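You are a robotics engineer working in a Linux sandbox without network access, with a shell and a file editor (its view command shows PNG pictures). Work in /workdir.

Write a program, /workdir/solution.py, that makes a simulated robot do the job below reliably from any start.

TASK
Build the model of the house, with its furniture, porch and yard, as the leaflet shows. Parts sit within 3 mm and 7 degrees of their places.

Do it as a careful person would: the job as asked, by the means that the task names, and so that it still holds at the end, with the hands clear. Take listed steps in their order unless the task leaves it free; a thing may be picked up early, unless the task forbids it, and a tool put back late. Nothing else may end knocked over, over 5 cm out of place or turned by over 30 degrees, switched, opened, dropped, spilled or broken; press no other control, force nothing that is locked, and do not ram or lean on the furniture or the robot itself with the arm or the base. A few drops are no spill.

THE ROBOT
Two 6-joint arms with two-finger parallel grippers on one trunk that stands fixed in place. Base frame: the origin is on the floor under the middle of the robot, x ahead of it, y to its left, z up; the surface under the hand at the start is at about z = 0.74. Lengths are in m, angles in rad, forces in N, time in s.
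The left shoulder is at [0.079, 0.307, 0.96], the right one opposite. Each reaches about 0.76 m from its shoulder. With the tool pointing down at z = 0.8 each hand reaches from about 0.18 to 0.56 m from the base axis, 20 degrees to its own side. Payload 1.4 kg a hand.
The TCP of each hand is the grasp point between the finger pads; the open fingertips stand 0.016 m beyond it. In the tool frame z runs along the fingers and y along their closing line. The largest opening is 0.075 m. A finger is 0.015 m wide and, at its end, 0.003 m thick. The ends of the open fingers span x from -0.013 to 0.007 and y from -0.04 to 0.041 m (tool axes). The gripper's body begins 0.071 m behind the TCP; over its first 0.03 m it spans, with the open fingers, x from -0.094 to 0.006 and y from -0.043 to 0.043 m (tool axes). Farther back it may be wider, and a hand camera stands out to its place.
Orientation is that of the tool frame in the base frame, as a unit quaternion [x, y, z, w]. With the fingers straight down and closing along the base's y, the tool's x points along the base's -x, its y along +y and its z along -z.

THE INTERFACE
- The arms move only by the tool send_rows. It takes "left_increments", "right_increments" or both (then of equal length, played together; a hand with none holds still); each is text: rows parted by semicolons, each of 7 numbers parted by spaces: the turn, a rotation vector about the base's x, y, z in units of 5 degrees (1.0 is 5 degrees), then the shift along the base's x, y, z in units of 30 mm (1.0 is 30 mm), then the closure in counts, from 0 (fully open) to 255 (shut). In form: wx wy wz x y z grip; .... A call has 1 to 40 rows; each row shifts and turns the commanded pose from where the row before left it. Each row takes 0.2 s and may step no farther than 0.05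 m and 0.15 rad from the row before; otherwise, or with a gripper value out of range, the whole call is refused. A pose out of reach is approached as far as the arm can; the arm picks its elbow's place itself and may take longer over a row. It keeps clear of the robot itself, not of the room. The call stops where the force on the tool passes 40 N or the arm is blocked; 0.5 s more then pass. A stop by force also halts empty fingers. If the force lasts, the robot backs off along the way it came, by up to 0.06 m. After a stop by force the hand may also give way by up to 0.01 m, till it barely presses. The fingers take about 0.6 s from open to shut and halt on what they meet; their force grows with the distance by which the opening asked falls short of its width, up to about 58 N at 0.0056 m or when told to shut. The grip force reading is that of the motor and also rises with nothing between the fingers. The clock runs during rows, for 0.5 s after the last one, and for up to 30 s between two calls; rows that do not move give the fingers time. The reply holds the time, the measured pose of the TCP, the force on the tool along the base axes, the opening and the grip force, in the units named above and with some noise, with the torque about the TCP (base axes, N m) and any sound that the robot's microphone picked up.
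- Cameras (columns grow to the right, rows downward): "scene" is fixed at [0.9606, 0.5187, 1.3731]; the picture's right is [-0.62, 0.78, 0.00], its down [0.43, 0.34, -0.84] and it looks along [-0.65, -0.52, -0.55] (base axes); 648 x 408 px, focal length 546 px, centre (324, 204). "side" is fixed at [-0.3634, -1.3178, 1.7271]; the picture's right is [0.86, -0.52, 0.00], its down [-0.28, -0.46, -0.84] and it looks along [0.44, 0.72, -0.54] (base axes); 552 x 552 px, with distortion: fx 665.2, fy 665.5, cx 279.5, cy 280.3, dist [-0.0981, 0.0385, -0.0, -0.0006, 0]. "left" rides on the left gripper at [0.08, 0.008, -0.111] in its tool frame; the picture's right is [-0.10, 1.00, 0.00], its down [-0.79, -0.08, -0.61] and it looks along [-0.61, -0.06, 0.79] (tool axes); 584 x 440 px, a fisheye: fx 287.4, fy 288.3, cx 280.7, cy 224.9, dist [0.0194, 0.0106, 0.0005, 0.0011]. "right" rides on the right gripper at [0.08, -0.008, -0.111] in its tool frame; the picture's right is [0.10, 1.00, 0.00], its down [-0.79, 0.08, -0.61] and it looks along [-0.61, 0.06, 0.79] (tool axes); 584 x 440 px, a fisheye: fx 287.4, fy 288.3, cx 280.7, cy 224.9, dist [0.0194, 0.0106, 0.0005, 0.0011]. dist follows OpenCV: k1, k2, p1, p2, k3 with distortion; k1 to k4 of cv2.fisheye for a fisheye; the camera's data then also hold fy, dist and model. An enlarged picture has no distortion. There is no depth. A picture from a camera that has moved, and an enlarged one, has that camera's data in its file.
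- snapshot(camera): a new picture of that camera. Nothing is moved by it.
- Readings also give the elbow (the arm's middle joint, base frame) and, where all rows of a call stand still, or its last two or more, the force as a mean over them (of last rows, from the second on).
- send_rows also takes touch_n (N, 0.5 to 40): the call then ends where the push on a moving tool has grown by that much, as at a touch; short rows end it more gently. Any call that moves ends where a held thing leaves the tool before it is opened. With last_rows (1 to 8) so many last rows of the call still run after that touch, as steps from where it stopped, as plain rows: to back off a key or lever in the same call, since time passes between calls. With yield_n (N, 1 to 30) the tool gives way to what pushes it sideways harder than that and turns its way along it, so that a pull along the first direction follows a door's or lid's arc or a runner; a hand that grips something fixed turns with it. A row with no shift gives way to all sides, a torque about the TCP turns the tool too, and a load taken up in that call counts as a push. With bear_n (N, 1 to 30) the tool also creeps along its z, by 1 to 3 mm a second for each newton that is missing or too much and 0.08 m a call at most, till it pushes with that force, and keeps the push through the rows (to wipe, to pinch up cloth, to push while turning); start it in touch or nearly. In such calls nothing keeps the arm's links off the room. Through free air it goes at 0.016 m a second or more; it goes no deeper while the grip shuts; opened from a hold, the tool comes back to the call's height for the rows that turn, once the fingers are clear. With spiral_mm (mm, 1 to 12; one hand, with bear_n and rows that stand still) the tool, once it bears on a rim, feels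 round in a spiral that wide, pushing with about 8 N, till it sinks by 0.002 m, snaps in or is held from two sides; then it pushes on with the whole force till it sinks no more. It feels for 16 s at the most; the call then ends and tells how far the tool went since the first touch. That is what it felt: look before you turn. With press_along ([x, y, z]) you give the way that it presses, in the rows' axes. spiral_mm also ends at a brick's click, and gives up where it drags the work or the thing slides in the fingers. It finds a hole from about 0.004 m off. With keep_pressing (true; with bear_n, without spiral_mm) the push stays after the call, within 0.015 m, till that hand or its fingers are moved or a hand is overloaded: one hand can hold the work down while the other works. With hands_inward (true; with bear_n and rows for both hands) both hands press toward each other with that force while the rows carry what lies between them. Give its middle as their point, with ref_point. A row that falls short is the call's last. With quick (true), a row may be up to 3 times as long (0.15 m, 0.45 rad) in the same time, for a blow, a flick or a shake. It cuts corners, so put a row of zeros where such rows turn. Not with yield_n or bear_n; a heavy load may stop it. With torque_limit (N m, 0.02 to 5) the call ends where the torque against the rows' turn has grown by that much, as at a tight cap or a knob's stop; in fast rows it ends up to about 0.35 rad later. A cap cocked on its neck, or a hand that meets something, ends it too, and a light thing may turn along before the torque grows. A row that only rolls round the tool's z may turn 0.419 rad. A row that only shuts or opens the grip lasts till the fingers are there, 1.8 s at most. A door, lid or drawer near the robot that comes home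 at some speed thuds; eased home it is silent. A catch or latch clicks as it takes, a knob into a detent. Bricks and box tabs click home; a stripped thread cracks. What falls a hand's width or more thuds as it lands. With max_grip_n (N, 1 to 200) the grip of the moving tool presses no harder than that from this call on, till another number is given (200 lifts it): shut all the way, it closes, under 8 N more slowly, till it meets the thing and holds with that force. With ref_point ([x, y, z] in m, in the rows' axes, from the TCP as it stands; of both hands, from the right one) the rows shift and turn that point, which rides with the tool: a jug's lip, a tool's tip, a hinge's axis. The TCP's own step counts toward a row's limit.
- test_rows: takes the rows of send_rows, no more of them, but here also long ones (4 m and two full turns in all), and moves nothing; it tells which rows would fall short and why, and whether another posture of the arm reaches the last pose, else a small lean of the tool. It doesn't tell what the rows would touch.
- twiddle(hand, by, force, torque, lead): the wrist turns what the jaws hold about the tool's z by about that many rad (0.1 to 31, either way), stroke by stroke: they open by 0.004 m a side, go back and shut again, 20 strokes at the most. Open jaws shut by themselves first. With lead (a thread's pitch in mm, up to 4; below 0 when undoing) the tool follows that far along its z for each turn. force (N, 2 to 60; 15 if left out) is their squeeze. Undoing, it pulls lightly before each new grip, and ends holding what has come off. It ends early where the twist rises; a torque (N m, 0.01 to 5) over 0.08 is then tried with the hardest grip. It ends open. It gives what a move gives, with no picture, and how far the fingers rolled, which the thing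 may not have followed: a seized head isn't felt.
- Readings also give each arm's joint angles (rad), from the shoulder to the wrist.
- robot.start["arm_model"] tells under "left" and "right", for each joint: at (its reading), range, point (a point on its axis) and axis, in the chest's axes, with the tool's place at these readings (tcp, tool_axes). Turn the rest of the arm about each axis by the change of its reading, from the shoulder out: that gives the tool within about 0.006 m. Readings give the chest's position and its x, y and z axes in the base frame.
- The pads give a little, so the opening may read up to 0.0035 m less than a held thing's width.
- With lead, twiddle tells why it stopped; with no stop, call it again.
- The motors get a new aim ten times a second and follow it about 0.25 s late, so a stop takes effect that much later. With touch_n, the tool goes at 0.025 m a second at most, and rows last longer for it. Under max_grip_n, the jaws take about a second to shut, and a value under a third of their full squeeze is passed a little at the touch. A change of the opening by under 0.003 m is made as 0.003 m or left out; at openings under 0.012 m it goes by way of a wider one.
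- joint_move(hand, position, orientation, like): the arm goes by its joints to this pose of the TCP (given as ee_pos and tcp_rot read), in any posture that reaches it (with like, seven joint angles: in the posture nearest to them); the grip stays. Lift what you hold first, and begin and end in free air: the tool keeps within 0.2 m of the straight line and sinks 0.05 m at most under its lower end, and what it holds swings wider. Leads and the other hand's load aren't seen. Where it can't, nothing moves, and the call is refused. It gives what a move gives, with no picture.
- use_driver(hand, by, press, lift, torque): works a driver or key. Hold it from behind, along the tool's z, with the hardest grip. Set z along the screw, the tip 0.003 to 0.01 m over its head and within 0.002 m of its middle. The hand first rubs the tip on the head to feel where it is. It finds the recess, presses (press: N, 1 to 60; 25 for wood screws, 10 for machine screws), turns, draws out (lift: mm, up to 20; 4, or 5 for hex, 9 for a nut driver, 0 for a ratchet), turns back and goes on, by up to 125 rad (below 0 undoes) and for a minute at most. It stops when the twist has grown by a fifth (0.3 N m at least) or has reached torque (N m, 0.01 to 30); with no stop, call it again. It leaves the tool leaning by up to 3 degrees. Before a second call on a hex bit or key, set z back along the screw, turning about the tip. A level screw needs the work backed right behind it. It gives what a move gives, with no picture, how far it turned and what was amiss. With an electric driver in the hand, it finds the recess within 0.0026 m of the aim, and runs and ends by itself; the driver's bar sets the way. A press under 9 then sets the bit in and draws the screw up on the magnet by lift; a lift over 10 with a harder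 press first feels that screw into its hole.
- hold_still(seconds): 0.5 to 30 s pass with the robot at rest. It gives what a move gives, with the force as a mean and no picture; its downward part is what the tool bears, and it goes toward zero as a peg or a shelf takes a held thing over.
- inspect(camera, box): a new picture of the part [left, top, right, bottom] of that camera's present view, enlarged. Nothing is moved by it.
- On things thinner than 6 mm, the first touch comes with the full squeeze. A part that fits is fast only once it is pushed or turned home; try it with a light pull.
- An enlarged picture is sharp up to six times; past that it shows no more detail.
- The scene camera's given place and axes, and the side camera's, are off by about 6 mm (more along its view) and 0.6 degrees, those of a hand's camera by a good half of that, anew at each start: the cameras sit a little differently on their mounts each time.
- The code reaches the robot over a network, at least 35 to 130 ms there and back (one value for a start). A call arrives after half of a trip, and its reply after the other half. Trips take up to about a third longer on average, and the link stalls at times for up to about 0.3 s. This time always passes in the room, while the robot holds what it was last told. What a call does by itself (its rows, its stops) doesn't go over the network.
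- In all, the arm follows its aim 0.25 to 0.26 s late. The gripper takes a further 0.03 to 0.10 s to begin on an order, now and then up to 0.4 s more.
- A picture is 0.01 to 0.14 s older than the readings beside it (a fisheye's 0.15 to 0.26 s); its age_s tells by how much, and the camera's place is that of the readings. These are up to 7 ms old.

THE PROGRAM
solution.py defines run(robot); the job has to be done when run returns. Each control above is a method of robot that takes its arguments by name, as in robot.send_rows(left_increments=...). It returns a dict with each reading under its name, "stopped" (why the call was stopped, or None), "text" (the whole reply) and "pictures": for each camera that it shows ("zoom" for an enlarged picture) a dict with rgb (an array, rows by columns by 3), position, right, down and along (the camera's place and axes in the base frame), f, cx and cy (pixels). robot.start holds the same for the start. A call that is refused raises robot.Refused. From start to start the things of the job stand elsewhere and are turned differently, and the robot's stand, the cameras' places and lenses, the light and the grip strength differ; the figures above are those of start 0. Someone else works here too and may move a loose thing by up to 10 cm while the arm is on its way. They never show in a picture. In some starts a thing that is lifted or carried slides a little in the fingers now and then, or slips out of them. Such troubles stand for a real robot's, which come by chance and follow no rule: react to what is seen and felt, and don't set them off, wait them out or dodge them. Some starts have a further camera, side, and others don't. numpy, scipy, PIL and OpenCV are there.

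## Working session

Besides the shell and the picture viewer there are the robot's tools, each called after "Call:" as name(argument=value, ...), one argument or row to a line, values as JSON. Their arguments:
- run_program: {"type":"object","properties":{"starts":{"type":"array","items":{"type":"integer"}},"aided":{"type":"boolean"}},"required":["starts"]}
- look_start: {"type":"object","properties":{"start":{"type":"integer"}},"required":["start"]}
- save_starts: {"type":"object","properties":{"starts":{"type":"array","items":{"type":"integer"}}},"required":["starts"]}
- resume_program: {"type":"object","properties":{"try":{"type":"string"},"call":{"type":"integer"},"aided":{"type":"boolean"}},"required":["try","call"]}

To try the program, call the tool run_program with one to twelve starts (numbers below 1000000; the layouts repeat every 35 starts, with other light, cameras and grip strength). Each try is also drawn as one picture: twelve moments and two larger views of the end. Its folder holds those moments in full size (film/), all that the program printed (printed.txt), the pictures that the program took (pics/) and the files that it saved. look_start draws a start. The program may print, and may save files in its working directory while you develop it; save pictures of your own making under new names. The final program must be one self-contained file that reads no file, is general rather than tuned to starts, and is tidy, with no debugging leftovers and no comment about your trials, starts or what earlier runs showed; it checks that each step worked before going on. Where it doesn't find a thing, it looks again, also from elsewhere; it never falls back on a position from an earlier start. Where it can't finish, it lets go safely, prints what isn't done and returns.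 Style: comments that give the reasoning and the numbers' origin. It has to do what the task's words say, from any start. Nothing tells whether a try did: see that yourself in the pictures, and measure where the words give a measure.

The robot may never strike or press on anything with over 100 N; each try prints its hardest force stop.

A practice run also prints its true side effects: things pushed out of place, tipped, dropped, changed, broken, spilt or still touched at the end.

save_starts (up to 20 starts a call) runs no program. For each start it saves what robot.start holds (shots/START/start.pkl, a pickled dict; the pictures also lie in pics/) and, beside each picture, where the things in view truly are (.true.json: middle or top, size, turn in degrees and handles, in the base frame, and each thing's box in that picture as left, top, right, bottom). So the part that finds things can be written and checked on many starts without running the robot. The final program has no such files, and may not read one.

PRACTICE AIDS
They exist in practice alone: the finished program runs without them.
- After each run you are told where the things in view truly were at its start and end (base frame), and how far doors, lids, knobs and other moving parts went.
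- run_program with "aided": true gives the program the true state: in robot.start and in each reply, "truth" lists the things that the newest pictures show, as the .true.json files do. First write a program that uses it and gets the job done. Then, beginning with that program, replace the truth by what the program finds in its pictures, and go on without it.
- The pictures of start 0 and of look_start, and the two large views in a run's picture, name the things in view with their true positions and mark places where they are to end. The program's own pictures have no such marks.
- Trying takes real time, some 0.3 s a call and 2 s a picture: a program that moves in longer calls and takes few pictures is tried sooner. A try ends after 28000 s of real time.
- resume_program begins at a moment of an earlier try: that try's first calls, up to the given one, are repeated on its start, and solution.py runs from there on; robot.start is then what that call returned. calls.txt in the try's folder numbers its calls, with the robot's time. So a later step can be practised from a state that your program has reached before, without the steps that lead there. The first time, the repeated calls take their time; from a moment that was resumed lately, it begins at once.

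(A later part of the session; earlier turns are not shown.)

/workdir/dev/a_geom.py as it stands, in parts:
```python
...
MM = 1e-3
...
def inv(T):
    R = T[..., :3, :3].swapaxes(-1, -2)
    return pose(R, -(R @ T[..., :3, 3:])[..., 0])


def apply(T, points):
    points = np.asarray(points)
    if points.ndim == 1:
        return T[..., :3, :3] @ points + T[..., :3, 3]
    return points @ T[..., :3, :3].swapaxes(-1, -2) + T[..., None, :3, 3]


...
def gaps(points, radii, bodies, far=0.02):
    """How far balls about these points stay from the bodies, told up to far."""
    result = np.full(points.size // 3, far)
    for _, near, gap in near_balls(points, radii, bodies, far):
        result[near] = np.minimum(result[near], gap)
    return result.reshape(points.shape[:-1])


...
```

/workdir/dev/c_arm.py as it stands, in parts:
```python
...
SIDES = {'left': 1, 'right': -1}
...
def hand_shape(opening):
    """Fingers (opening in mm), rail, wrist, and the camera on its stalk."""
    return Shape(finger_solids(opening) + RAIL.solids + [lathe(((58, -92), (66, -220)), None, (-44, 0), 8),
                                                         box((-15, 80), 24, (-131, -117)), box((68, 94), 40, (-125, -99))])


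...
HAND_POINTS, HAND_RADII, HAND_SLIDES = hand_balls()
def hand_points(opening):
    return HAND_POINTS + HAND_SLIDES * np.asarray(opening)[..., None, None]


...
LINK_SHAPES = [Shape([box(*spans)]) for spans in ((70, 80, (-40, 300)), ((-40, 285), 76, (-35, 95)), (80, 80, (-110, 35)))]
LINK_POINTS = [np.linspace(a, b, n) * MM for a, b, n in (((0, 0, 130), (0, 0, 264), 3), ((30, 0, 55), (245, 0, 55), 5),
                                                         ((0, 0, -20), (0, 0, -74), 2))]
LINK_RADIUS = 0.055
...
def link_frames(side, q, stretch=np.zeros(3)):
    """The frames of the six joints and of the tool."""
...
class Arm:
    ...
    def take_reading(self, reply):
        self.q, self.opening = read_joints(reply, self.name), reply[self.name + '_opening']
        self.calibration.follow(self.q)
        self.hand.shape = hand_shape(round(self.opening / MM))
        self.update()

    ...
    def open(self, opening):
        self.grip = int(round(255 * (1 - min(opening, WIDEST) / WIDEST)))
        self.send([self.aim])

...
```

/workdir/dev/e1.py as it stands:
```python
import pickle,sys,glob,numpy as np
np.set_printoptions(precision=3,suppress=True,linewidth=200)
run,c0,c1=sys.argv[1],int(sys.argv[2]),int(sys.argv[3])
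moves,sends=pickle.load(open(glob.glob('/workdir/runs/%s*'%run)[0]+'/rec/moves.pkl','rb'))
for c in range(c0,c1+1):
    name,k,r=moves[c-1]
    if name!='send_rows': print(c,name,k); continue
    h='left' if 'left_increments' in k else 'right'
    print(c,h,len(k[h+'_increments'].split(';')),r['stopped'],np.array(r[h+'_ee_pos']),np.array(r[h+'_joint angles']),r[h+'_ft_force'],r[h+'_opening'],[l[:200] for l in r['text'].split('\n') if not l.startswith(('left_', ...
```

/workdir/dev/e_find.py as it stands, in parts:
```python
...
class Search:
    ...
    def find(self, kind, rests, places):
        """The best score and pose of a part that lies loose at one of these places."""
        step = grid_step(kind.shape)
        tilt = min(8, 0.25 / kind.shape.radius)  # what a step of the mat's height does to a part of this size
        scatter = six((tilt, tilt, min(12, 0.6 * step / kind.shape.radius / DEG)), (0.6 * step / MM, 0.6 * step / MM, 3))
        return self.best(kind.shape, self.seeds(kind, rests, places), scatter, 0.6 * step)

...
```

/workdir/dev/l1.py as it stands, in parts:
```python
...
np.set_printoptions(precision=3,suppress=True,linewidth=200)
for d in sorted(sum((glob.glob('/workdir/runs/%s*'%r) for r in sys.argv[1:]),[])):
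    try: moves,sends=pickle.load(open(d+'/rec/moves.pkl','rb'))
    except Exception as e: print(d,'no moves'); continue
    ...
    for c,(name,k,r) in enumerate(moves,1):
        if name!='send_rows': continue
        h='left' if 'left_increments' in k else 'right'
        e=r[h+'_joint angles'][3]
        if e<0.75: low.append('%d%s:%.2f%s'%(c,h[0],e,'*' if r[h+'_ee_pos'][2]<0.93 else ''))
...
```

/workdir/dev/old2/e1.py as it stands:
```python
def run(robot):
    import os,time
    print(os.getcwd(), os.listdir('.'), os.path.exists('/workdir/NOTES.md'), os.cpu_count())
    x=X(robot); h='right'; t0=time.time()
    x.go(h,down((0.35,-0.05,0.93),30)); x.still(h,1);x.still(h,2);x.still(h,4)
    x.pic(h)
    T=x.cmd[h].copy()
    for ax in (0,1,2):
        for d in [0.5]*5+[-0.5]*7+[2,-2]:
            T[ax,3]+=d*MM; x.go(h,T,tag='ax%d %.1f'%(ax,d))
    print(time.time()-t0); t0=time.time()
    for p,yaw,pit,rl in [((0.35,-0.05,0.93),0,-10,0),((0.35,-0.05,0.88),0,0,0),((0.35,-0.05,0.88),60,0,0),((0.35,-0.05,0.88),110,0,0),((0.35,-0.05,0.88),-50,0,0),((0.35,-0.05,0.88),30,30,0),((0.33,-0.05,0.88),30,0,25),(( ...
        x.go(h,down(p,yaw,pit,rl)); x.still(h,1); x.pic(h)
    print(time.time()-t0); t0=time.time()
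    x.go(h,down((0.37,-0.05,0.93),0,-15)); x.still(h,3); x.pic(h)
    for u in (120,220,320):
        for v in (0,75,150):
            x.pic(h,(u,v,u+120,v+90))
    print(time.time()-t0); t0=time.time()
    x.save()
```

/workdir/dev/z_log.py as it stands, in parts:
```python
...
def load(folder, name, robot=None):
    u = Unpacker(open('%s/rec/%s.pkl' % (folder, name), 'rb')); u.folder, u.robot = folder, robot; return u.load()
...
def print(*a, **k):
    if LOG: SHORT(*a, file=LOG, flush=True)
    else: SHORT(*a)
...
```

```bash
cd /workdir/dev; python3 e1.py 037_start211 155 163 | cut -c1-330; ./lg 037_start211 150 165 | cut -c1-200 | tail -32; python3 e1.py 037_start217 922 939 | cut -c1-330
```

```text
155 left 31 None [ 0.279 -0.058  0.922] [0.838 0.782 0.    1.047 1.318 1.114 0.096] [-2.9, 3.0, -0.5] 0.0251 ["left joints allow a turn about the tool's z of: [2.269, -1.92]"]
156 left 18 None [ 0.367 -0.102  0.833] [0.859 1.157 0.    0.616 1.279 1.578 0.819] [-0.3, 2.6, 0.0] 0.0251 ["left joints allow a turn about the tool's z of: [0.349, -1.222]"]
157 right 31 None [ 0.386 -0.221  0.882] [-0.035  0.38   0.     1.859  1.073  0.766 -1.862] [-1.3, -0.1, -0.6] 0.075 ["right joints allow a turn about the tool's z of: [4.014, -0.175]"]
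158 inspect {'camera': 'left', 'box': [162, 74, 386, 298]}
159 inspect {'camera': 'right', 'box': [205, 77, 330, 201]}
160 inspect {'camera': 'scene', 'box': [307, 155, 415, 263]}
161 left 7 None [ 0.367 -0.102  0.822] [0.86  1.166 0.    0.644 1.25  1.588 0.826] [-1.0, 1.5, -0.9] 0.0251 ['left hand out of reach, approached as far as the arm can: row 5 (row 5: the arm would meet the other arm; short by 0.004 m and 0.0 rad)', "left joints allow a turn about the tool's z of: [0.0, -1.222]"]
162 left 4 None [ 0.367 -0.102  0.822] [0.86  1.166 0.    0.644 1.25  1.587 0.826] [-0.5, 2.2, 0.1] 0.0251 ["left joints allow a turn about the tool's z of: [0.0, -1.222]"]
163 right 8 None [ 0.301 -0.232  0.879] [-0.012  0.304  0.     1.99   1.279  0.902 -1.941] [1.2, -1.2, -0.4] 0.075 ["right joints allow a turn about the tool's z of: [4.189, 0.0]"]
   glide c150 37 [0 0.2 0.3 -0.3 0.1 0.5] lead [-4 13 -1 -8 -6 -5] F [1 -1 0]
   fix c151 3 [-0.2 -0.1 -0.2 -0.6 0.1 0 ] lead [1 14 -6 -4 -3 3] F [0 0 1]
   shut 25.1 32.9 [0 0.2 0.3 -0.5 -0.3 -0.4]
   glide c153 19 [0 -0.5 0 1.9 0 0.6] lead [-3 4 -11 8 -3 -5] F [0 -1 -1]
STEP c153 t436 mem 385
 PUT c153 left table seat (365.1 -66.0 771.1 yaw -89.7 lean 0.0) lean 0
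   travel left 3 14.9s [-0.3 -0.1 -0.2 -0.6 -1.3 1.4]
   travel right 1 4.3s [0.1 0.1 -0.3 -0.7 -1.5 -2 ]
   fixed 0.68 [0 0 0 -0.5 -0.2 1.2]
   fixed 0.68 [0 0 0 0.2 0 -0.1]
  m44 c160 p[59, 60, 61] ok 1.3s lawn_base 0.74/1246 table 0.71/357 | cam[0 0.1 0 -0.3 0.3 -0.2] cam[0.1 -0.2 -0.1 1.2 -0.1 -1.3] cam[0.1 -0.2 0 -2.6 0.5 -1.7] table[0.2 0.4 0.4 -0.3 0 -0.3]
     rel [-0.5 -0.6 -0.4 0.7 0 28.9]
TROUBLE c161 step 2 the left arm stopped: a pose was out of reach
STEP c162 t461 mem 385
 confirm sofa (377.6 -5.9 770.4 yaw -90.5 lean 1.5)
   travel right 4 22.4s [-0.2 -0.2 -0.1 2.2 -2.9 -0.3]
922 right 2 None [ 0.366 -0.043  1.019] [ 1.011  0.288  0.     1.531  1.194  2.11  -1.761] [0.5, -1.4, 0.2] 0.0148 ["right joints allow a turn about the tool's z of: [0.0, -0.175]"]
923 inspect {'camera': 'right', 'box': [203, 132, 351, 279]}
924 inspect {'camera': 'left', 'box': [244, 82, 341, 180]}
925 inspect {'camera': 'scene', 'box': [285, 94, 393, 202]}
926 right 2 None [ 0.366 -0.043  1.019] [ 1.011  0.288  0.     1.531  1.194  2.11  -1.761] [-0.2, -0.7, 0.4] 0.0148 ['right hand out of reach, approached as far as the arm can: row 1 (row 1: the arm would meet the other arm; short by 0.004 m and 0.0 rad)', "right joints allow a turn about the tool's z of: [0.0, -0.175]"]
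927 right 4 None [ 0.366 -0.043  1.019] [ 1.011  0.288  0.     1.531  1.194  2.11  -1.761] [0.0, -0.8, -0.2] 0.0148 ["right joints allow a turn about the tool's z of: [0.0, -0.175]"]
928 left 22 None [0.345 0.195 1.1  ] [ 0.305 -0.494  0.     1.97   0.78   1.286 -0.869] [2.2, 0.4, 2.4] 0.0302 ["left joints allow a turn about the tool's z of: [1.222, -3.142]"]
929 left 28 None [0.22  0.111 1.021] [ 0.642 -0.988  0.     2.604  0.393  1.37   0.552] [0.1, -0.2, 0.1] 0.0302 ["left joints allow a turn about the tool's z of: [2.793, -1.571]"]
930 inspect {'camera': 'left', 'box': [179, 0, 416, 237]}
931 left 28 None [0.344 0.193 1.098] [ 0.314 -0.499  0.     1.983  0.768  1.292 -0.859] [-0.5, -0.5, -1.2] 0.0302 ["left joints allow a turn about the tool's z of: [1.222, -3.142]"]
932 left 19 None [0.368 0.091 1.036] [ 0.365 -0.061  0.     1.838  0.89   0.799 -1.682] [-0.1, 0.5, -0.8] 0.0302 ["left joints allow a turn about the tool's z of: [0.0, 0.0]"]
933 inspect {'camera': 'left', 'box': [123, 0, 392, 268]}
934 left 25 None [0.367 0.093 1.035] [ 0.36  -0.056  0.     1.829  0.901  0.796 -1.639] [-2.0, -0.9, -3.7] 0.0302 ['left hand out of reach, approached as far as the arm can: row 2 (row 2: the arm would meet the other arm; short by 0.003 m and 0.087 rad)', "left joints allow a turn about the tool's z of: [0.0, 0.0]"]
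935 left 4 None [0.367 0.092 1.035] [ 0.363 -0.054  0.     1.829  0.901  0.796 -1.639] [-1.0, -0.1, -0.7] 0.0302 ["left joints allow a turn about the tool's z of: [0.0, 0.0]"]
936 left 18 None [0.367 0.092 1.035] [ 0.363 -0.054  0.     1.827  0.901  0.796 -1.639] [-0.7, 0.6, -0.9] 0.0302 ['left hand out of reach, approached as far as the arm can: row 1 (row 1: the arm would meet the other arm; short by 0.003 m and 0.017 rad)', "left joints allow a turn about the tool's z of: [0.0, 0.0]"]
937 left 4 None [0.367 0.092 1.035] [ 0.363 -0.054  0.     1.827  0.901  0.796 -1.639] [-0.8, 0.1, -0.6] 0.0302 ["left joints allow a turn about the tool's z of: [0.0, 0.0]"]
938 left 25 None [0.367 0.092 1.035] [ 0.363 -0.054  0.     1.827  0.901  0.796 -1.639] [-0.3, 0.1, 0.0] 0.0302 ['left hand out of reach, approached as far as the arm can: row 2 (row 2: the arm would meet the other arm; short by 0.006 m and 0.07 rad)', "left joints allow a turn about the tool's z of: [0.0, 0.0]"]
939 left 4 None [0.367 0.092 1.035] [ 0.363 -0.054  0.     1.827  0.901  0.796 -1.639] [-1.2, -0.7, -2.2] 0.0302 ["left joints allow a turn about the tool's z of: [0.0, 0.0]"]
```

```bash
cd /workdir/dev; ./pl 037_start217 880 1314 | uniq | cut -c1-250; python3 e1.py 036_start200 378 378 | cut -c1-400;python3 e1.py 036_start202 768 768 | cut -c1-400; python3 e1.py 034_start116 188 188 | cut -c1-400
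```

```text
  confirm long_blue 0.43 [-0.1 -0.1 -0.1 0.3 -0.4 -0.8] there seated
T903 r chimney_p L30 shut 14.8 32.6 [-0.2 0.3 -0.1 -0.6 -0.7 -0.3]
P912 r chimney_p L30 [0.3 -1.1 -0.2 -2.3 -0.4 21.6] [-0.2 -0.1 -0.2 -1 0.7 15.5]
  ! c926 step 20 the right arm stopped: a pose was out of reach
  confirm roof
  ! c934 step 20 the left arm stopped: a pose was out of reach
  confirm roof
  ! c936 step 20 the left arm stopped: a pose was out of reach
  confirm roof
  ! c938 step 20 the left arm stopped: a pose was out of reach
  confirm roof 0.59 [-0.1 0.1 0.1 -0.2 -0.2 -0.2] there seated
P947 r chimney_p SPOT L31 [-2.3 -1.7 0.6 -0.6 -1.4 5.4] [1 1.1 0.2 -1.3 -0.4 4.9] [5.3 6.4 0.4 -3.2 0.8 7 ]
  ! c982 step 20 the chimney pot did not go in
P982 r chimney_p SPOT L23 [0.4 0.2 0.3 0.6 -0.8 9.2] [0.1 0.3 -0.2 -0.3 -0.3 11.3] [0.5 0.6 0 -0.6 -0.1 10.8]
  ! c1029 step 20 the chimney pot did not go in
P1029 r chimney_p SPOT L35 [-0.4 -0.1 0 0.9 -1.3 10.3] [1.6 4.6 0.1 -2 0.5 10.9] [-2.2 -5 0 0.9 -1.1 11.5]
  ! c1085 step 20 the chimney pot did not go in
P1085 r chimney_p SPOT L34 [-0.4 1.2 -0.6 -4.5 0 14.4] [0.2 1.2 0.3 -4.3 0.5 14.9] [0.1 1.5 0.1 -4.2 0.4 14.9]
  ! c1147 step 20 the chimney pot did not go in
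P1147 r chimney_p SPOT L22 [0.6 2.3 0.2 -3.2 -0.3 14.3] [-0.5 0 -0.3 -4.1 -0.7 14.1] [-0.6 -0.2 0.5 -1.7 -1.1 15 ]
  ! c1222 step 20 the chimney pot did not go in
P1222 r chimney_p SPOT L25 m 2.2 0.0 [1.6 4 -0.5 -10 4.4 5.2] [-1.6 -3.8 0 0.3 1.2 1.8] [0 0 0 2 1.1 0 ]
  confirm roof 0.57 [0.2 0.2 0.1 0.4 -0.2 -0.4] there seated
  confirm chimney_p 0.53 [98.7 49.8 -60.9 6.5 11.7 9.4] there
T1260 r chimney_p L23 shut 14.8 32.9 [0.1 -0.1 0.4 1.9 2.7 -0.3]
P1271 r chimney_p L79 m 0.3 0.7 [0.1 0.1 0 -0.1 0.3 10.2] [0 0.1 0.4 1.4 -0.6 2.9] [-0.4 0.3 -0.7 -0.4 -0.5 0.4]
INSPECT c1293
378 right 9 None [ 0.434 -0.055  0.833] [ 0.529  0.792  0.     1.297  0.974  1.215 -1.019] [-0.3, 0.1, 1.6] 0.0212 ['right hand out of reach, approached as far as the arm can: row 8 (row 8: the arm would meet the other arm; short by 0.003 m and 0.0 rad)', "right joints allow a turn about the tool's z of: [0.0, -1.047]"]
768 right 7 None [0.17  0.161 0.881] [ 1.389  0.871  0.     0.962  1.133  1.662 -0.225] [0.4, -1.5, 0.2] 0.0212 ["right hand out of reach, approached as far as the arm can: row 5 (row 5: the arm would meet the robot's body; short by 0.014 m and 0.035 rad)", "right joints allow a turn about the tool's z of: [2.269, -1.745]"]
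188 right 23 None [ 0.193 -0.214  0.974] [ 0.408 -0.253  0.     2.082  1.34   1.391 -0.073] [0.6, -0.7, 0.5] 0.0748 ['right hand out of reach, approached as far as the arm can: row 13 (row 13: the arm would meet the other arm; short by 0.005 m and 0.035 rad)', "right joints allow a turn about the tool's z of: [2.269, 0.0]"]
```

```bash
cd /workdir/dev; cat n.py; cat > l2.py <<'E'
from n import *
import pickle,glob,sys
def q_of(r,h): return np.delete(r[h+'_joint angles'],2)
def pairs(r):
    out=[]
    F={h:link_frames(SIDES[h],q_of(r,h)) for h in SIDES}
    for h,o in (('left','right'),('right','left')):
        read=F[h]; ro=F[o]
        shapes=[*LINK_SHAPES,hand_shape(round(r[o+'_opening']/MM))]
        bodies=list(map(Body,shapes,[*ro[1:4],ro[-1]]))
        hp=apply(read[-1],hand_points(r[h+'_opening']))
        lp=np.concatenate([apply(T,p) for T,p in zip(read[1:4],LINK_POINTS)])
        for n,b in zip(('upper','fore','wrist','hand'),bodies):
            g=gaps(hp[:,None],HAND_RADII[:,None],[b],0.2)[:,0]; i=g.argmin()
            out.append((g[i]/MM,'%s hand ball %s r%.0f vs %s %s at %s'%(h,(HAND_POINTS[i]/MM).round(),HAND_RADII[i]/MM,o,n,(apply(inv(b.T),hp[i])/MM).round())))
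            g=gaps(lp[:,None],LINK_RADIUS,[b],0.2)[:,0]; i=g.argmin()
            out.append((g[i]/MM,'%s link ball %d vs %s %s at %s'%(h,i,o,n,(apply(inv(b.T),lp[i])/MM).round())))
    return sorted(out)[:3]
for d in sorted(sum((glob.glob('/workdir/runs/%s*'%r) for r in sys.argv[1:]),[])):
    try: moves,sends=pickle.load(open(d+'/rec/moves.pkl','rb'))
    except Exception as e: continue
    for c,(name,k,r) in enumerate(moves,1):
        if name=='send_rows' and 'meet the other' in r['text']:
            print(d.split('/')[-1],c,[l[l.find('row'):] for l in r['text'].split('\n') if 'meet' in l][0][:90])
            for g,t in pairs(r): print('     %.1f %s'%(g,t))
E
python3 l2.py 028 029 032 033 034 035 036 037 2>&1 | cut -c1-200
```

```text
import os
for f in ['a_geom','b_parts','c_arm','d_fit','e_find','f_plan','g_eyes','h_build','z_log','ntools']:
    if os.path.exists('/workdir/dev/'+f+'.py'): exec(compile(open('/workdir/dev/'+f+'.py').read(),f+'.py','exec'))
028_start51 204 row 23 (row 23: the arm would meet the other arm; short by 0.006 m and 0.035 rad)
     16.8 right hand ball [-86.  50. -77.] r20 vs left wrist at [ 57. -77. -65.]
     18.5 left link ball 7 vs right hand at [-100.  136. -151.]
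     18.8 right hand ball [-86.  50. -77.] r20 vs left fore at [323. -77.  23.]
028_start60 139 row 31 (row 31: the arm would meet the other arm; short by 0.007 m and 0.035 rad)
     6.4 left link ball 7 vs right hand at [-208.   89.  -29.]
     35.5 left hand ball [ -44.    0. -200.] r38 vs right hand at [-178.   92.   -6.]
     51.0 right hand ball [-54.  19. -39.] r3 vs left hand at [ -77.  116. -145.]
028_start62 508 row 8 (row 8: the arm would meet the other arm; short by 0.005 m and 0.0 rad)
     8.8 right link ball 7 vs left hand at [-227.  -43.  -33.]
     33.2 right hand ball [-86. -50. -77.] r20 vs left hand at [-67. -67.  27.]
     44.7 left hand ball [-4. -3. 15.] r1 vs right hand at [ -55. -108.  -35.]
029_start32 162 row 4 (row 4: the arm would meet the other arm; short by 0.006 m and 0.0 rad)
     2.6 left link ball 7 vs right hand at [-133.  120.    1.]
     35.7 right hand ball [-4.  0. 15.] r1 vs left hand at [-137.   45. -125.]
     39.8 left hand ball [ -44.    0. -200.] r38 vs right hand at [-109.  108.   26.]
032_start71 162 row 6 (row 6: the arm would meet the other arm; short by 0.003 m and 0.0 rad)
     14.1 left link ball 7 vs right hand at [-213.  -39.  -22.]
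     26.0 left hand ball [-86. -50. -77.] r20 vs right hand at [-52. -70.  32.]
     35.6 right hand ball [-86.   0. -77.] r20 vs left wrist at [ 84. -96. -69.]
033_start106 189 row 7 (row 7: the arm would meet the other arm; short by 0.003 m and 0.0 rad)
     11.8 left link ball 7 vs right hand at [-197.  -46.  -19.]
     20.6 left hand ball [-86. -50. -77.] r20 vs right hand at [-38. -75.  39.]
     26.9 right hand ball [-86. -25. -77.] r20 vs left wrist at [ 87. -78. -53.]
034_start116 188 row 13 (row 13: the arm would meet the other arm; short by 0.005 m and 0.035 rad)
     -39.7 left link ball 9 vs right hand at [-167.   30.  -67.]
     -19.3 left hand ball [ -44.    0. -170.] r38 vs right hand at [-167.   31.  -71.]
     18.5 right hand ball [-86.  50. -77.] r20 vs left wrist at [-22. -79. -54.]
036_start200 378 row 8 (row 8: the arm would meet the other arm; short by 0.003 m and 0.0 rad)
     2.4 left hand ball [-86.  50. -77.] r20 vs right fore at [151.  46. -57.]
     20.5 right hand ball [-60.  50. -77.] r20 vs left hand at [ 4. 55. 43.]
     30.3 right link ball 5 vs left hand at [ -88.  162. -125.]
037_start211 161 row 5 (row 5: the arm would meet the other arm; short by 0.004 m and 0.0 rad)
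     10.6 left link ball 7 vs right hand at [-216.  -38.  -27.]
     26.6 left hand ball [-86. -50. -77.] r20 vs right hand at [-57. -72.  28.]
     34.6 right hand ball [-86. -25. -77.] r20 vs left wrist at [ 95. -74. -74.]
037_start211 182 row 5 (row 5: the arm would meet the other arm; short by 0.004 m and 0.0 rad)
     10.0 left link ball 7 vs right hand at [-213.  -40.  -26.]
     27.0 left hand ball [-86. -50. -77.] r20 vs right hand at [-54. -74.  31.]
     33.8 right hand ball [-86. -25. -77.] r20 vs left wrist at [ 94. -75. -69.]
037_start211 206 row 3 (row 3: the arm would meet the other arm; short by 0.004 m and 0.0 rad)
     11.1 left link ball 7 vs right hand at [-215.  -37.  -26.]
     27.4 left hand ball [-86. -50. -77.] r20 vs right hand at [-56. -71.  30.]
     34.1 right hand ball [-86.   0. -77.] r20 vs left wrist at [ 83. -94. -71.]
037_start217 926 row 1 (row 1: the arm would meet the other arm; short by 0.004 m and 0.0 rad)
     21.8 right link ball 7 vs left hand at [-203.    9.  -11.]
     41.0 right hand ball [ -44.    0. -170.] r38 vs left hand at [-159.  -26.   23.]
     48.1 left hand ball [-15.   5.   4.] r1 vs right hand at [  10. -111.  -81.]
037_start217 934 row 2 (row 2: the arm would meet the other arm; short by 0.003 m and 0.087 rad)
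     3.5 right link ball 7 vs left hand at [-229.   21.  -39.]
     25.0 right hand ball [ -44.    0. -200.] r38 vs left hand at [-204.  -13.  -26.]
     38.4 left hand ball [-86.  24. -52.] r4 vs right hand at [   7. -102. -134.]
037_start217 936 row 1 (row 1: the arm would meet the other arm; short by 0.003 m and 0.017 rad)
     2.8 right link ball 7 vs left hand at [-228.   21.  -39.]
     24.3 right hand ball [ -44.    0. -200.] r38 vs left hand at [-203.  -13.  -26.]
     38.4 left hand ball [-86.  24. -52.] r4 vs right hand at [   7. -101. -134.]
037_start217 938 row 2 (row 2: the arm would meet the other arm; short by 0.006 m and 0.07 rad)
     2.8 right link ball 7 vs left hand at [-228.   21.  -39.]
     24.3 right hand ball [ -44.    0. -200.] r38 vs left hand at [-203.  -13.  -26.]
     38.4 left hand ball [-86.  24. -52.] r4 vs right hand at [   7. -101. -134.]
```

```bash
cd /workdir/dev; ./lg 037_start217 946 990 | cut -c1-200 | head -70; ./lg 037_start217 1222 1262 | cut -c1-220 | head -70
```

```text
  m185 c947 p[347] ok 0.6s lawn_base 0.72/136 | cam[0.1 0 0 0.3 0.2 -0.4]
  near roof 0.59 (379.9 -55.3 906.1 yaw 90.4 lean 0.0) [-0.1 0.1 0.1 -0.2 -0.2 -0.2] 0.4s
   refit roof 0.67 [-0.1 0.1 0.1 -0.3 -0.2 0 ] misfit 0.8 0.4
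   refit roof 0.66 [0 0 0 0 0 0.1] misfit 0.8 0.4
  there seated
STEP c947 t2050 mem 385
 PUT c947 right chimney_p SPOT (371.5 -445.7 761.2 yaw 89.9 lean 0.1) lean 31
   travel right 1 5.4s [0.5 0 -0.2 1.5 0.3 -3.1]
   fixed 0.70 [0.3 -0.4 -0.1 -5.1 -3.6 5.8]
   fixed 0.70 [0.3 -0.2 0 -2.4 -4.2 3.5]
  m186 c950 p[348, 349] ok 0.7s chimney_p 0.66/50 | cam[0 -0.2 0 0.2 -0.1 1.8] cam[0.2 -0.5 0 -6.8 -1.9 5.8] chimney_p[0 -3.4 0 -0.5 0 -1.2]
     rel [-1.8 -3.9 -0.5 2.3 -2.3 23.2]
   fix c951 2 [0.9 -0.4 -0.5 0 -1.7 0.2] lead [1 -4 3 -3 6 2] F [-1 0 1]
   glide c952 12 [-0.1 0.3 0 -0.9 0.3 -0.6] lead [0 -6 8 -13 5 0] F [-1 0 2]
   fixed 0.70 [0.4 0 0 0.2 -5.5 0.1]
   fixed 0.69 [0.3 0 0 0.4 -4 0.4]
  m187 c954 p[350, 351] ok 0.5s chimney_p 0.64/56 | cam[0.1 0 0 0.1 -0.3 1.3] cam[-0.2 0 0 0 2.9 0.9] chimney_p[0 4.9 0.1 1.4 0 0.7]
     rel [3.6 3.5 -0.1 -0.9 2.1 12.5]
   fix c955 1 [-1.1 1.1 0.4 -0.2 0.4 -0.9] lead [-4 -16 7 -11 -6 -2] F [1 1 -1]
   glide c956 8 [-0.1 0.2 0 -0.7 0.1 1.2] lead [-5 -4 7 -17 -7 -4] F [1 0 1]
   fixed 0.69 [0.4 0.1 0 0.8 -5.3 -1 ]
   locate 0.54 -> 0.60 [0 0 0 0 0 0]
   fixed 0.71 [0.3 -0.1 0 -0.8 -4 1.2]
  m188 c958 p[352, 353] ok 1.0s chimney_p 0.63/56 | cam[0 -0.2 0 0.4 0.1 1.9] cam[0 0 0 -0.1 -0.3 0.7] chimney_p[0 -2 0.1 -0.6 0 -0.2]
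     rel [-1.4 -1.3 0 0.8 -0.3 5.2]
   glide c959 3 [0.3 0 -0.2 0 -0.6 1.7] lead [-1 2 4 -17 3 4] F [-2 0 2]
   fixed 0.69 [0.3 0 0 0.4 -3.9 0 ]
   fixed 0.70 [0.2 0.1 0 1.9 -2.5 0.1]
  m189 c961 p[354, 355] ok 1.4s chimney_p 0.61/56 | cam[0 -0.1 0.1 0.3 0 1.6] cam[-0.1 0 0 0.6 1.1 0.4] chimney_p[0 2.4 0.1 0.9 0 0.1]
     rel [1.5 1.5 -0.1 -1.1 -0.1 5.8]
   glide c962 4 [-1 0.8 0.5 -0.4 -1.1 2.4] lead [-6 -10 18 -40 -22 -3] F [2 2 2]
   fixed 0.70 [0.3 0.1 0 1.3 -3.6 -0.9]
   fixed 0.70 [0.3 -0.1 0 -0.9 -3.5 0.9]
  m190 c964 p[356, 357] ok 1.4s chimney_p 0.62/53 | cam[0 -0.1 0 0.3 0 1.3] cam[0 0 0 -0.2 0.5 0.8] chimney_p[0 -1.8 0.1 -0.6 0 -0.1]
     rel [-0.5 -0.3 0.6 -0.7 -0.4 5.6]
   glide c965 4 [-0.1 -0.1 -0.3 0.4 -0.7 2.4] lead [-1 6 18 -42 -16 0] F [2 0 4]
   fixed 0.70 [0.3 0 0 -0.1 -4.5 -0.5]
   fixed 0.70 [0.2 0.1 0 1.7 -2.7 -0.5]
  m191 c967 p[358, 359] ok 0.9s chimney_p 0.61/56 | cam[0 0 0.1 0.2 0 1.2] cam[-0.1 0 0 0.5 1.9 0.2] chimney_p[0.1 2.4 0.1 0.9 0 0.1]
     rel [1.5 1.8 -0.2 -1.3 -0.2 6.1]
   glide c968 4 [-0.8 0.3 0.4 -0.4 -1 2.1] lead [-8 1 22 -55 -38 -6] F [2 1 5]
   fixed 0.70 [0.3 -0.1 0 -0.7 -3.8 0.4]
   locate 0.55 -> 0.60 [0 0 0 0 0 0]
   fixed 0.70 [0.2 0.1 0 0.8 -2.9 -0.4]
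  m192 c970 p[360, 361] ok 0.7s chimney_p 0.64/56 | cam[0 -0.1 0.1 0.4 -0.2 1.7] cam[-0.1 0.1 0 2.9 1.7 -0.6] chimney_p[0 -3.5 0.1 -1.3 0 -0.2]
     rel [-2.3 -1.7 0.6 -0.6 -1.4 5.4]
   glide c971 4 [0.2 0 0 -0.3 -1.2 1.2] lead [-5 21 16 -51 -31 7] F [-2 1 6]
   fixed 0.70 [0.3 0 0 -0.2 -4.1 -0.2]
   locate 0.52 -> 0.60 [0 0 0 0 0 0]
   fixed 0.70 [0.2 0 0 -0.1 -2.8 0.3]
  m193 c973 p[362, 363] ok 1.0s chimney_p 0.62/56 | cam[0 -0.1 0.1 0.4 0.1 1.5] cam[-0.1 0 -0.1 -0.3 1.3 0.1] chimney_p[0.1 1.7 0.1 0.6 0 0.1]
     rel [1 1.1 0.2 -1.3 -0.4 4.9]
   glide c974 3 [-1 0.1 0.3 0.4 -1.1 1.6] lead [-11 12 23 -61 -55 -4] F [3 1 7]
   fixed 0.70 [0.3 0 0 -0.9 -3.8 -0.4]
   fixed 0.70 [0.2 0.1 0 0.9 -2.8 -0.4]
  m194 c976 p[364, 365] ok 0.9s chimney_p 0.60/60 | cam[0 -0.1 0.1 0.3 0 1.5] cam[0 0 0 0.4 -0.3 -0.2] chimney_p[0.1 7.5 0.1 3 -0.1 -0.2]
     rel [5.3 6.4 0.4 -3.2 0.8 7 ]
   fix c977 6 [-2 1.6 0 -1.5 -2.5 -6.2] lead [-7 5 18 -49 -63 -2] F [2 0 6]
   fix c978 7 [-0.7 0.6 0.1 -1.8 -1.8 -5.7] lead [-4 -4 12 -36 -68 0] F [2 0 4]
   fix c979 6 [0.3 0.2 -0.3 -1 0.2 -5.7] lead [-2 -14 7 -22 -60 -1] F [1 -1 1]
   fix c980 6 [0.5 0.1 -0.2 -1.2 0.6 -4.8] lead [2 -19 2 -11 -46 1] F [1 -2 -1]
   fix c981 5 [0.5 0 -0.3 -0.9 0.4 -4.1] lead [5 -25 2 -8 -40 3] F [-1 -1 -1]
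   glide c982 16 [1.1 -1.1 -0.3 3.7 3.3 -0.6] lead [2 -20 4 0 -16 4] F [0 0 -1]
TROUBLE c982 step 20 the chimney pot did not go in
STEP c982 t2123 mem 385
 PUT c982 right chimney_p SPOT (371.6 -446.0 760.0 yaw 89.9 lean 0.2) lean 23
   travel right 1 0.8s [1 -0.1 -0.2 -1.9 3.3 -1 ]
   fixed 0.71 [0.3 0 0 -0.5 -3.5 0.1]
   fixed 0.71 [0.2 0 0 -0.3 -2.5 0.6]
  m195 c985 p[366, 367] ok 0.8s chimney_p 0.63/50 | cam[0 0 -0.1 -0.1 -0.1 0.3] cam[0.2 0 0 0.4 -2.1 0.4] chimney_p[0 0.1 0 -0.4 0 0.6]
   glide c1222 10 [1.8 -0.2 -0.4 -0.8 3.7 -8.3] lead [-2 -9 1 4 -38 0] F [1 -1 0]
TROUBLE c1222 step 20 the chimney pot did not go in
STEP c1222 t2519 mem 385
 PUT c1222 right chimney_p SPOT (372.6 -445.1 758.4 yaw 90.0 lean 0.4) lean 25
   travel right 1 1.5s [0.9 0.2 -0.2 -1.7 3.5 -3.3]
   fixed 0.72 [0.2 -0.1 0 -0.7 -3.1 0.2]
   fixed 0.72 [0.2 0 0 0.4 -2.3 -0.3]
  m231 c1225 p[438, 439] ok 0.6s chimney_p 0.61/76 | cam[0.2 0.1 0 -0.2 0 -0.7] cam[-0.5 -0.1 0 -0.3 7.2 1.3] chimney_p[0.2 4.9 0.1 1.5 -0.2 0.3]
     rel [2.2 3.3 -0.3 1.9 3.3 19.6]
   fix c1226 6 [-0.3 1 0 -1.8 4.2 -2.8] lead [-8 -17 4 -10 -10 -8] F [1 0 -1]
   glide c1227 10 [0 -0.1 0 0.6 0.9 3.2] lead [-10 2 7 -20 -9 -10] F [0 1 3]
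   fix c1228 3 [0 -0.1 0 0.7 0.8 2.9] lead [-12 7 10 -28 -6 -12] F [-1 1 4]
   fixed 0.72 [0.3 0 0 0.1 -4 -1.1]
   locate 0.26 -> 0.63 [0 0 0 0 0 0]
   fixed 0.72 [0.2 0.1 0 0.9 -2.5 -0.3]
  m232 c1230 p[440, 441] ok 0.7s chimney_p 0.64/56 | cam[0 -0.2 0.1 0.6 0.6 1 ] cam[0.1 0 0 -1.2 -2.1 0.4] chimney_p[-0.1 -1.8 0 -0.4 -0.1 -0.3]
     rel [-0.7 -1.9 0 2.5 -1.9 15.7]
   fix c1231 5 [1 -0.7 0 1.3 0.8 3.9] lead [-9 22 8 -30 8 -2] F [1 2 5]
   fix c1232 4 [-0.5 -0.1 0.2 1.3 0.6 3.3] lead [-16 23 9 -40 -4 -7] F [-1 2 6]
   fix c1233 4 [-0.6 -0.1 0.1 -0.2 -2.7 1.9] lead [-11 27 10 -33 -19 -8] F [0 2 7]
   fix c1234 3 [-0.6 0.1 -0.2 0.1 -2.6 1.9] lead [-7 26 10 -31 -27 -4] F [-1 1 7]
   fix c1235 3 [-0.6 0.1 0 -0.3 -2.6 1.8] lead [-6 28 14 -39 -35 -3] F [1 2 8]
   PRESSING c1237
   glide c1237 12 [-3.6 1.4 0.2 -4 -10.4 5.1] lead [-2 -1 4 -10 -31 -2] F [0 -1 1]
   glide c1238 11 [-1.1 0.6 -0.2 -2.7 -4.1 -5.6] lead [0 -5 3 -11 -55 -4] F [1 -1 2]
   fixed 0.71 [0.1 -0.1 0 -1.5 -2.1 0.6]
   locate 0.24 -> 0.57 [0 0 0 0 0 0]
   fixed 0.71 [0.1 0 0 -0.1 -1.4 0.3]
  m233 c1240 p[442, 443] ok 0.6s chimney_p 0.55/76 | cam[-0.2 -0.1 -0.2 -0.2 -1.5 0.9] cam[0.2 0 0 -1 -1.5 0.5] chimney_p[-0.1 3 0.1 2.5 0.4 2.9]
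     rel [1.6 4 -0.5 -10 4.4 5.2]
   glide c1241 10 [0 0.1 0.1 -1.7 -0.4 0.5] lead [0 2 1 -16 -57 -3] F [1 -1 2]
   fixed 0.72 [0.1 0 0 0.5 -1.3 -0.1]
   locate 0.52 -> 0.58 [0 0 0 0 0 0]
   fixed 0.72 [0.1 0.1 0 1.1 -1.2 -0.5]
  m234 c1243 p[444, 445] ok 0.5s chimney_p 0.51/61 | cam[0 0 -0.1 -0.1 -0.3 0.3] cam[0.1 0 0 0.4 -0.8 0.1] chimney_p[-0.1 -4.2 0.1 -1.7 0.2 0.4]
     rel [-1.6 -3.8 0 0.3 1.2 1.8]
   fix c1244 3 [0.6 0.6 0 -1 1.8 0.8] lead [1 14 3 -28 -43 3] F [-1 -1 4]
   glide c1246 45 [2.8 -0.5 -0.2 2.1 9 -14.2] lead [-3 -18 -3 2 -11 -1] F [0 0 -1]
   locate 0.21 -> 0.61 [0 0 0 0 0 0]
  m235 c1247 p[446] FAILED 0.4s chimney_p 0.38/48 | cam[0.1 0 0.1 0.1 1.1 0.2] chimney_p[1.9 2.5 0.3 1 -0.8 -0.4]
     rel [0 0 0 2 1.1 0 ]
  result [0 0 0 2 1.1 0 ] misfit 2.2 0.0
STEP c1247 t2563 mem 385
 confirm roof (379.9 -55.3 906.2 yaw 90.3 lean 0.0)
   travel left 1 2.0s [0.2 0.6 0.2 1 2.1 -2.9]
  m236 c1249 p[447] ok 0.2s lawn_base 0.59/33 | cam[0.1 -0.1 -0.1 -0.2 -0.3 -0.2]
   travel right 3 6.5s [-0.1 -0.6 -0.2 -0.8 -0.2 2.7]
  m237 c1253 p[448] ok 0.2s lawn_base 0.65/65 | cam[0 0 0.1 -0.4 -0.3 0.5]
   travel left 2 5.5s [-0.2 0.3 0.1 2.5 -0.8 -1.1]
  m238 c1256 p[449] ok 0.3s lawn_base 0.71/105 | cam[0.1 -0.1 -0.1 0.1 -1 0.2]
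  near roof 0.57 (380.4 -54.3 905.8 yaw 90.4 lean 0.3) [0.2 0.2 0.1 0.4 -0.2 -0.4] 0.4s
   refit roof 0.61 [0.1 0.1 0.2 0.3 -0.1 -0.4] misfit 0.5 0.5
   refit roof 0.61 [0 -0.2 0.1 -0.1 0 0 ] misfit 0.5 0.5
  there seated
STEP c1256 t2582 mem 385
 confirm chimney_p (371.9 -442.7 758.4 yaw -22.4 lean 0.4)
   travel right 1 3.2s [0.1 0.2 0.2 -1 0.3 -1.4]
  m239 c1258 p[450] ok 0.1s lawn_base 0.42/0 | cam[0.3 0.5 0.1 -1.1 0.2 -1.6]
   travel right 1 3.3s [0.4 -0.9 -0.2 3.7 0.8 1.5]
  m240 c1260 p[451] ok 0.1s lawn_base 0.42/0 | cam[0.5 -0.1 0.1 0 1.5 1 ]
  find chimney pot 1 25 0.23 (380.2 -433.7 761.1 yaw -17.9 lean 18.4) 0.1s
  find chimney pot 1 25 0.53 (378.4 -431.0 767.7 yaw 85.6 lean 102.7) 0.2s
  find chimney pot 1 25 0.20 (372.1 -437.2 777.2 yaw -173.9 lean 172.5) 0.1s
  near chimney pot 0.53 (378.4 -431.0 767.7 yaw 85.6 lean 102.7) [98.7 49.8 -60.9 6.5 11.7 9.4] 0.6s
  there
STEP c1260 t2591 mem 385
 TAKE c1260 right chimney_p (378.4 -431.0 767.7 yaw 85.6 lean 102.7) width 15.5 lean 23 [-2 0 11]
   travel right 1 2.1s [0 0.3 0.2 -1.6 1.4 -1.9]
```

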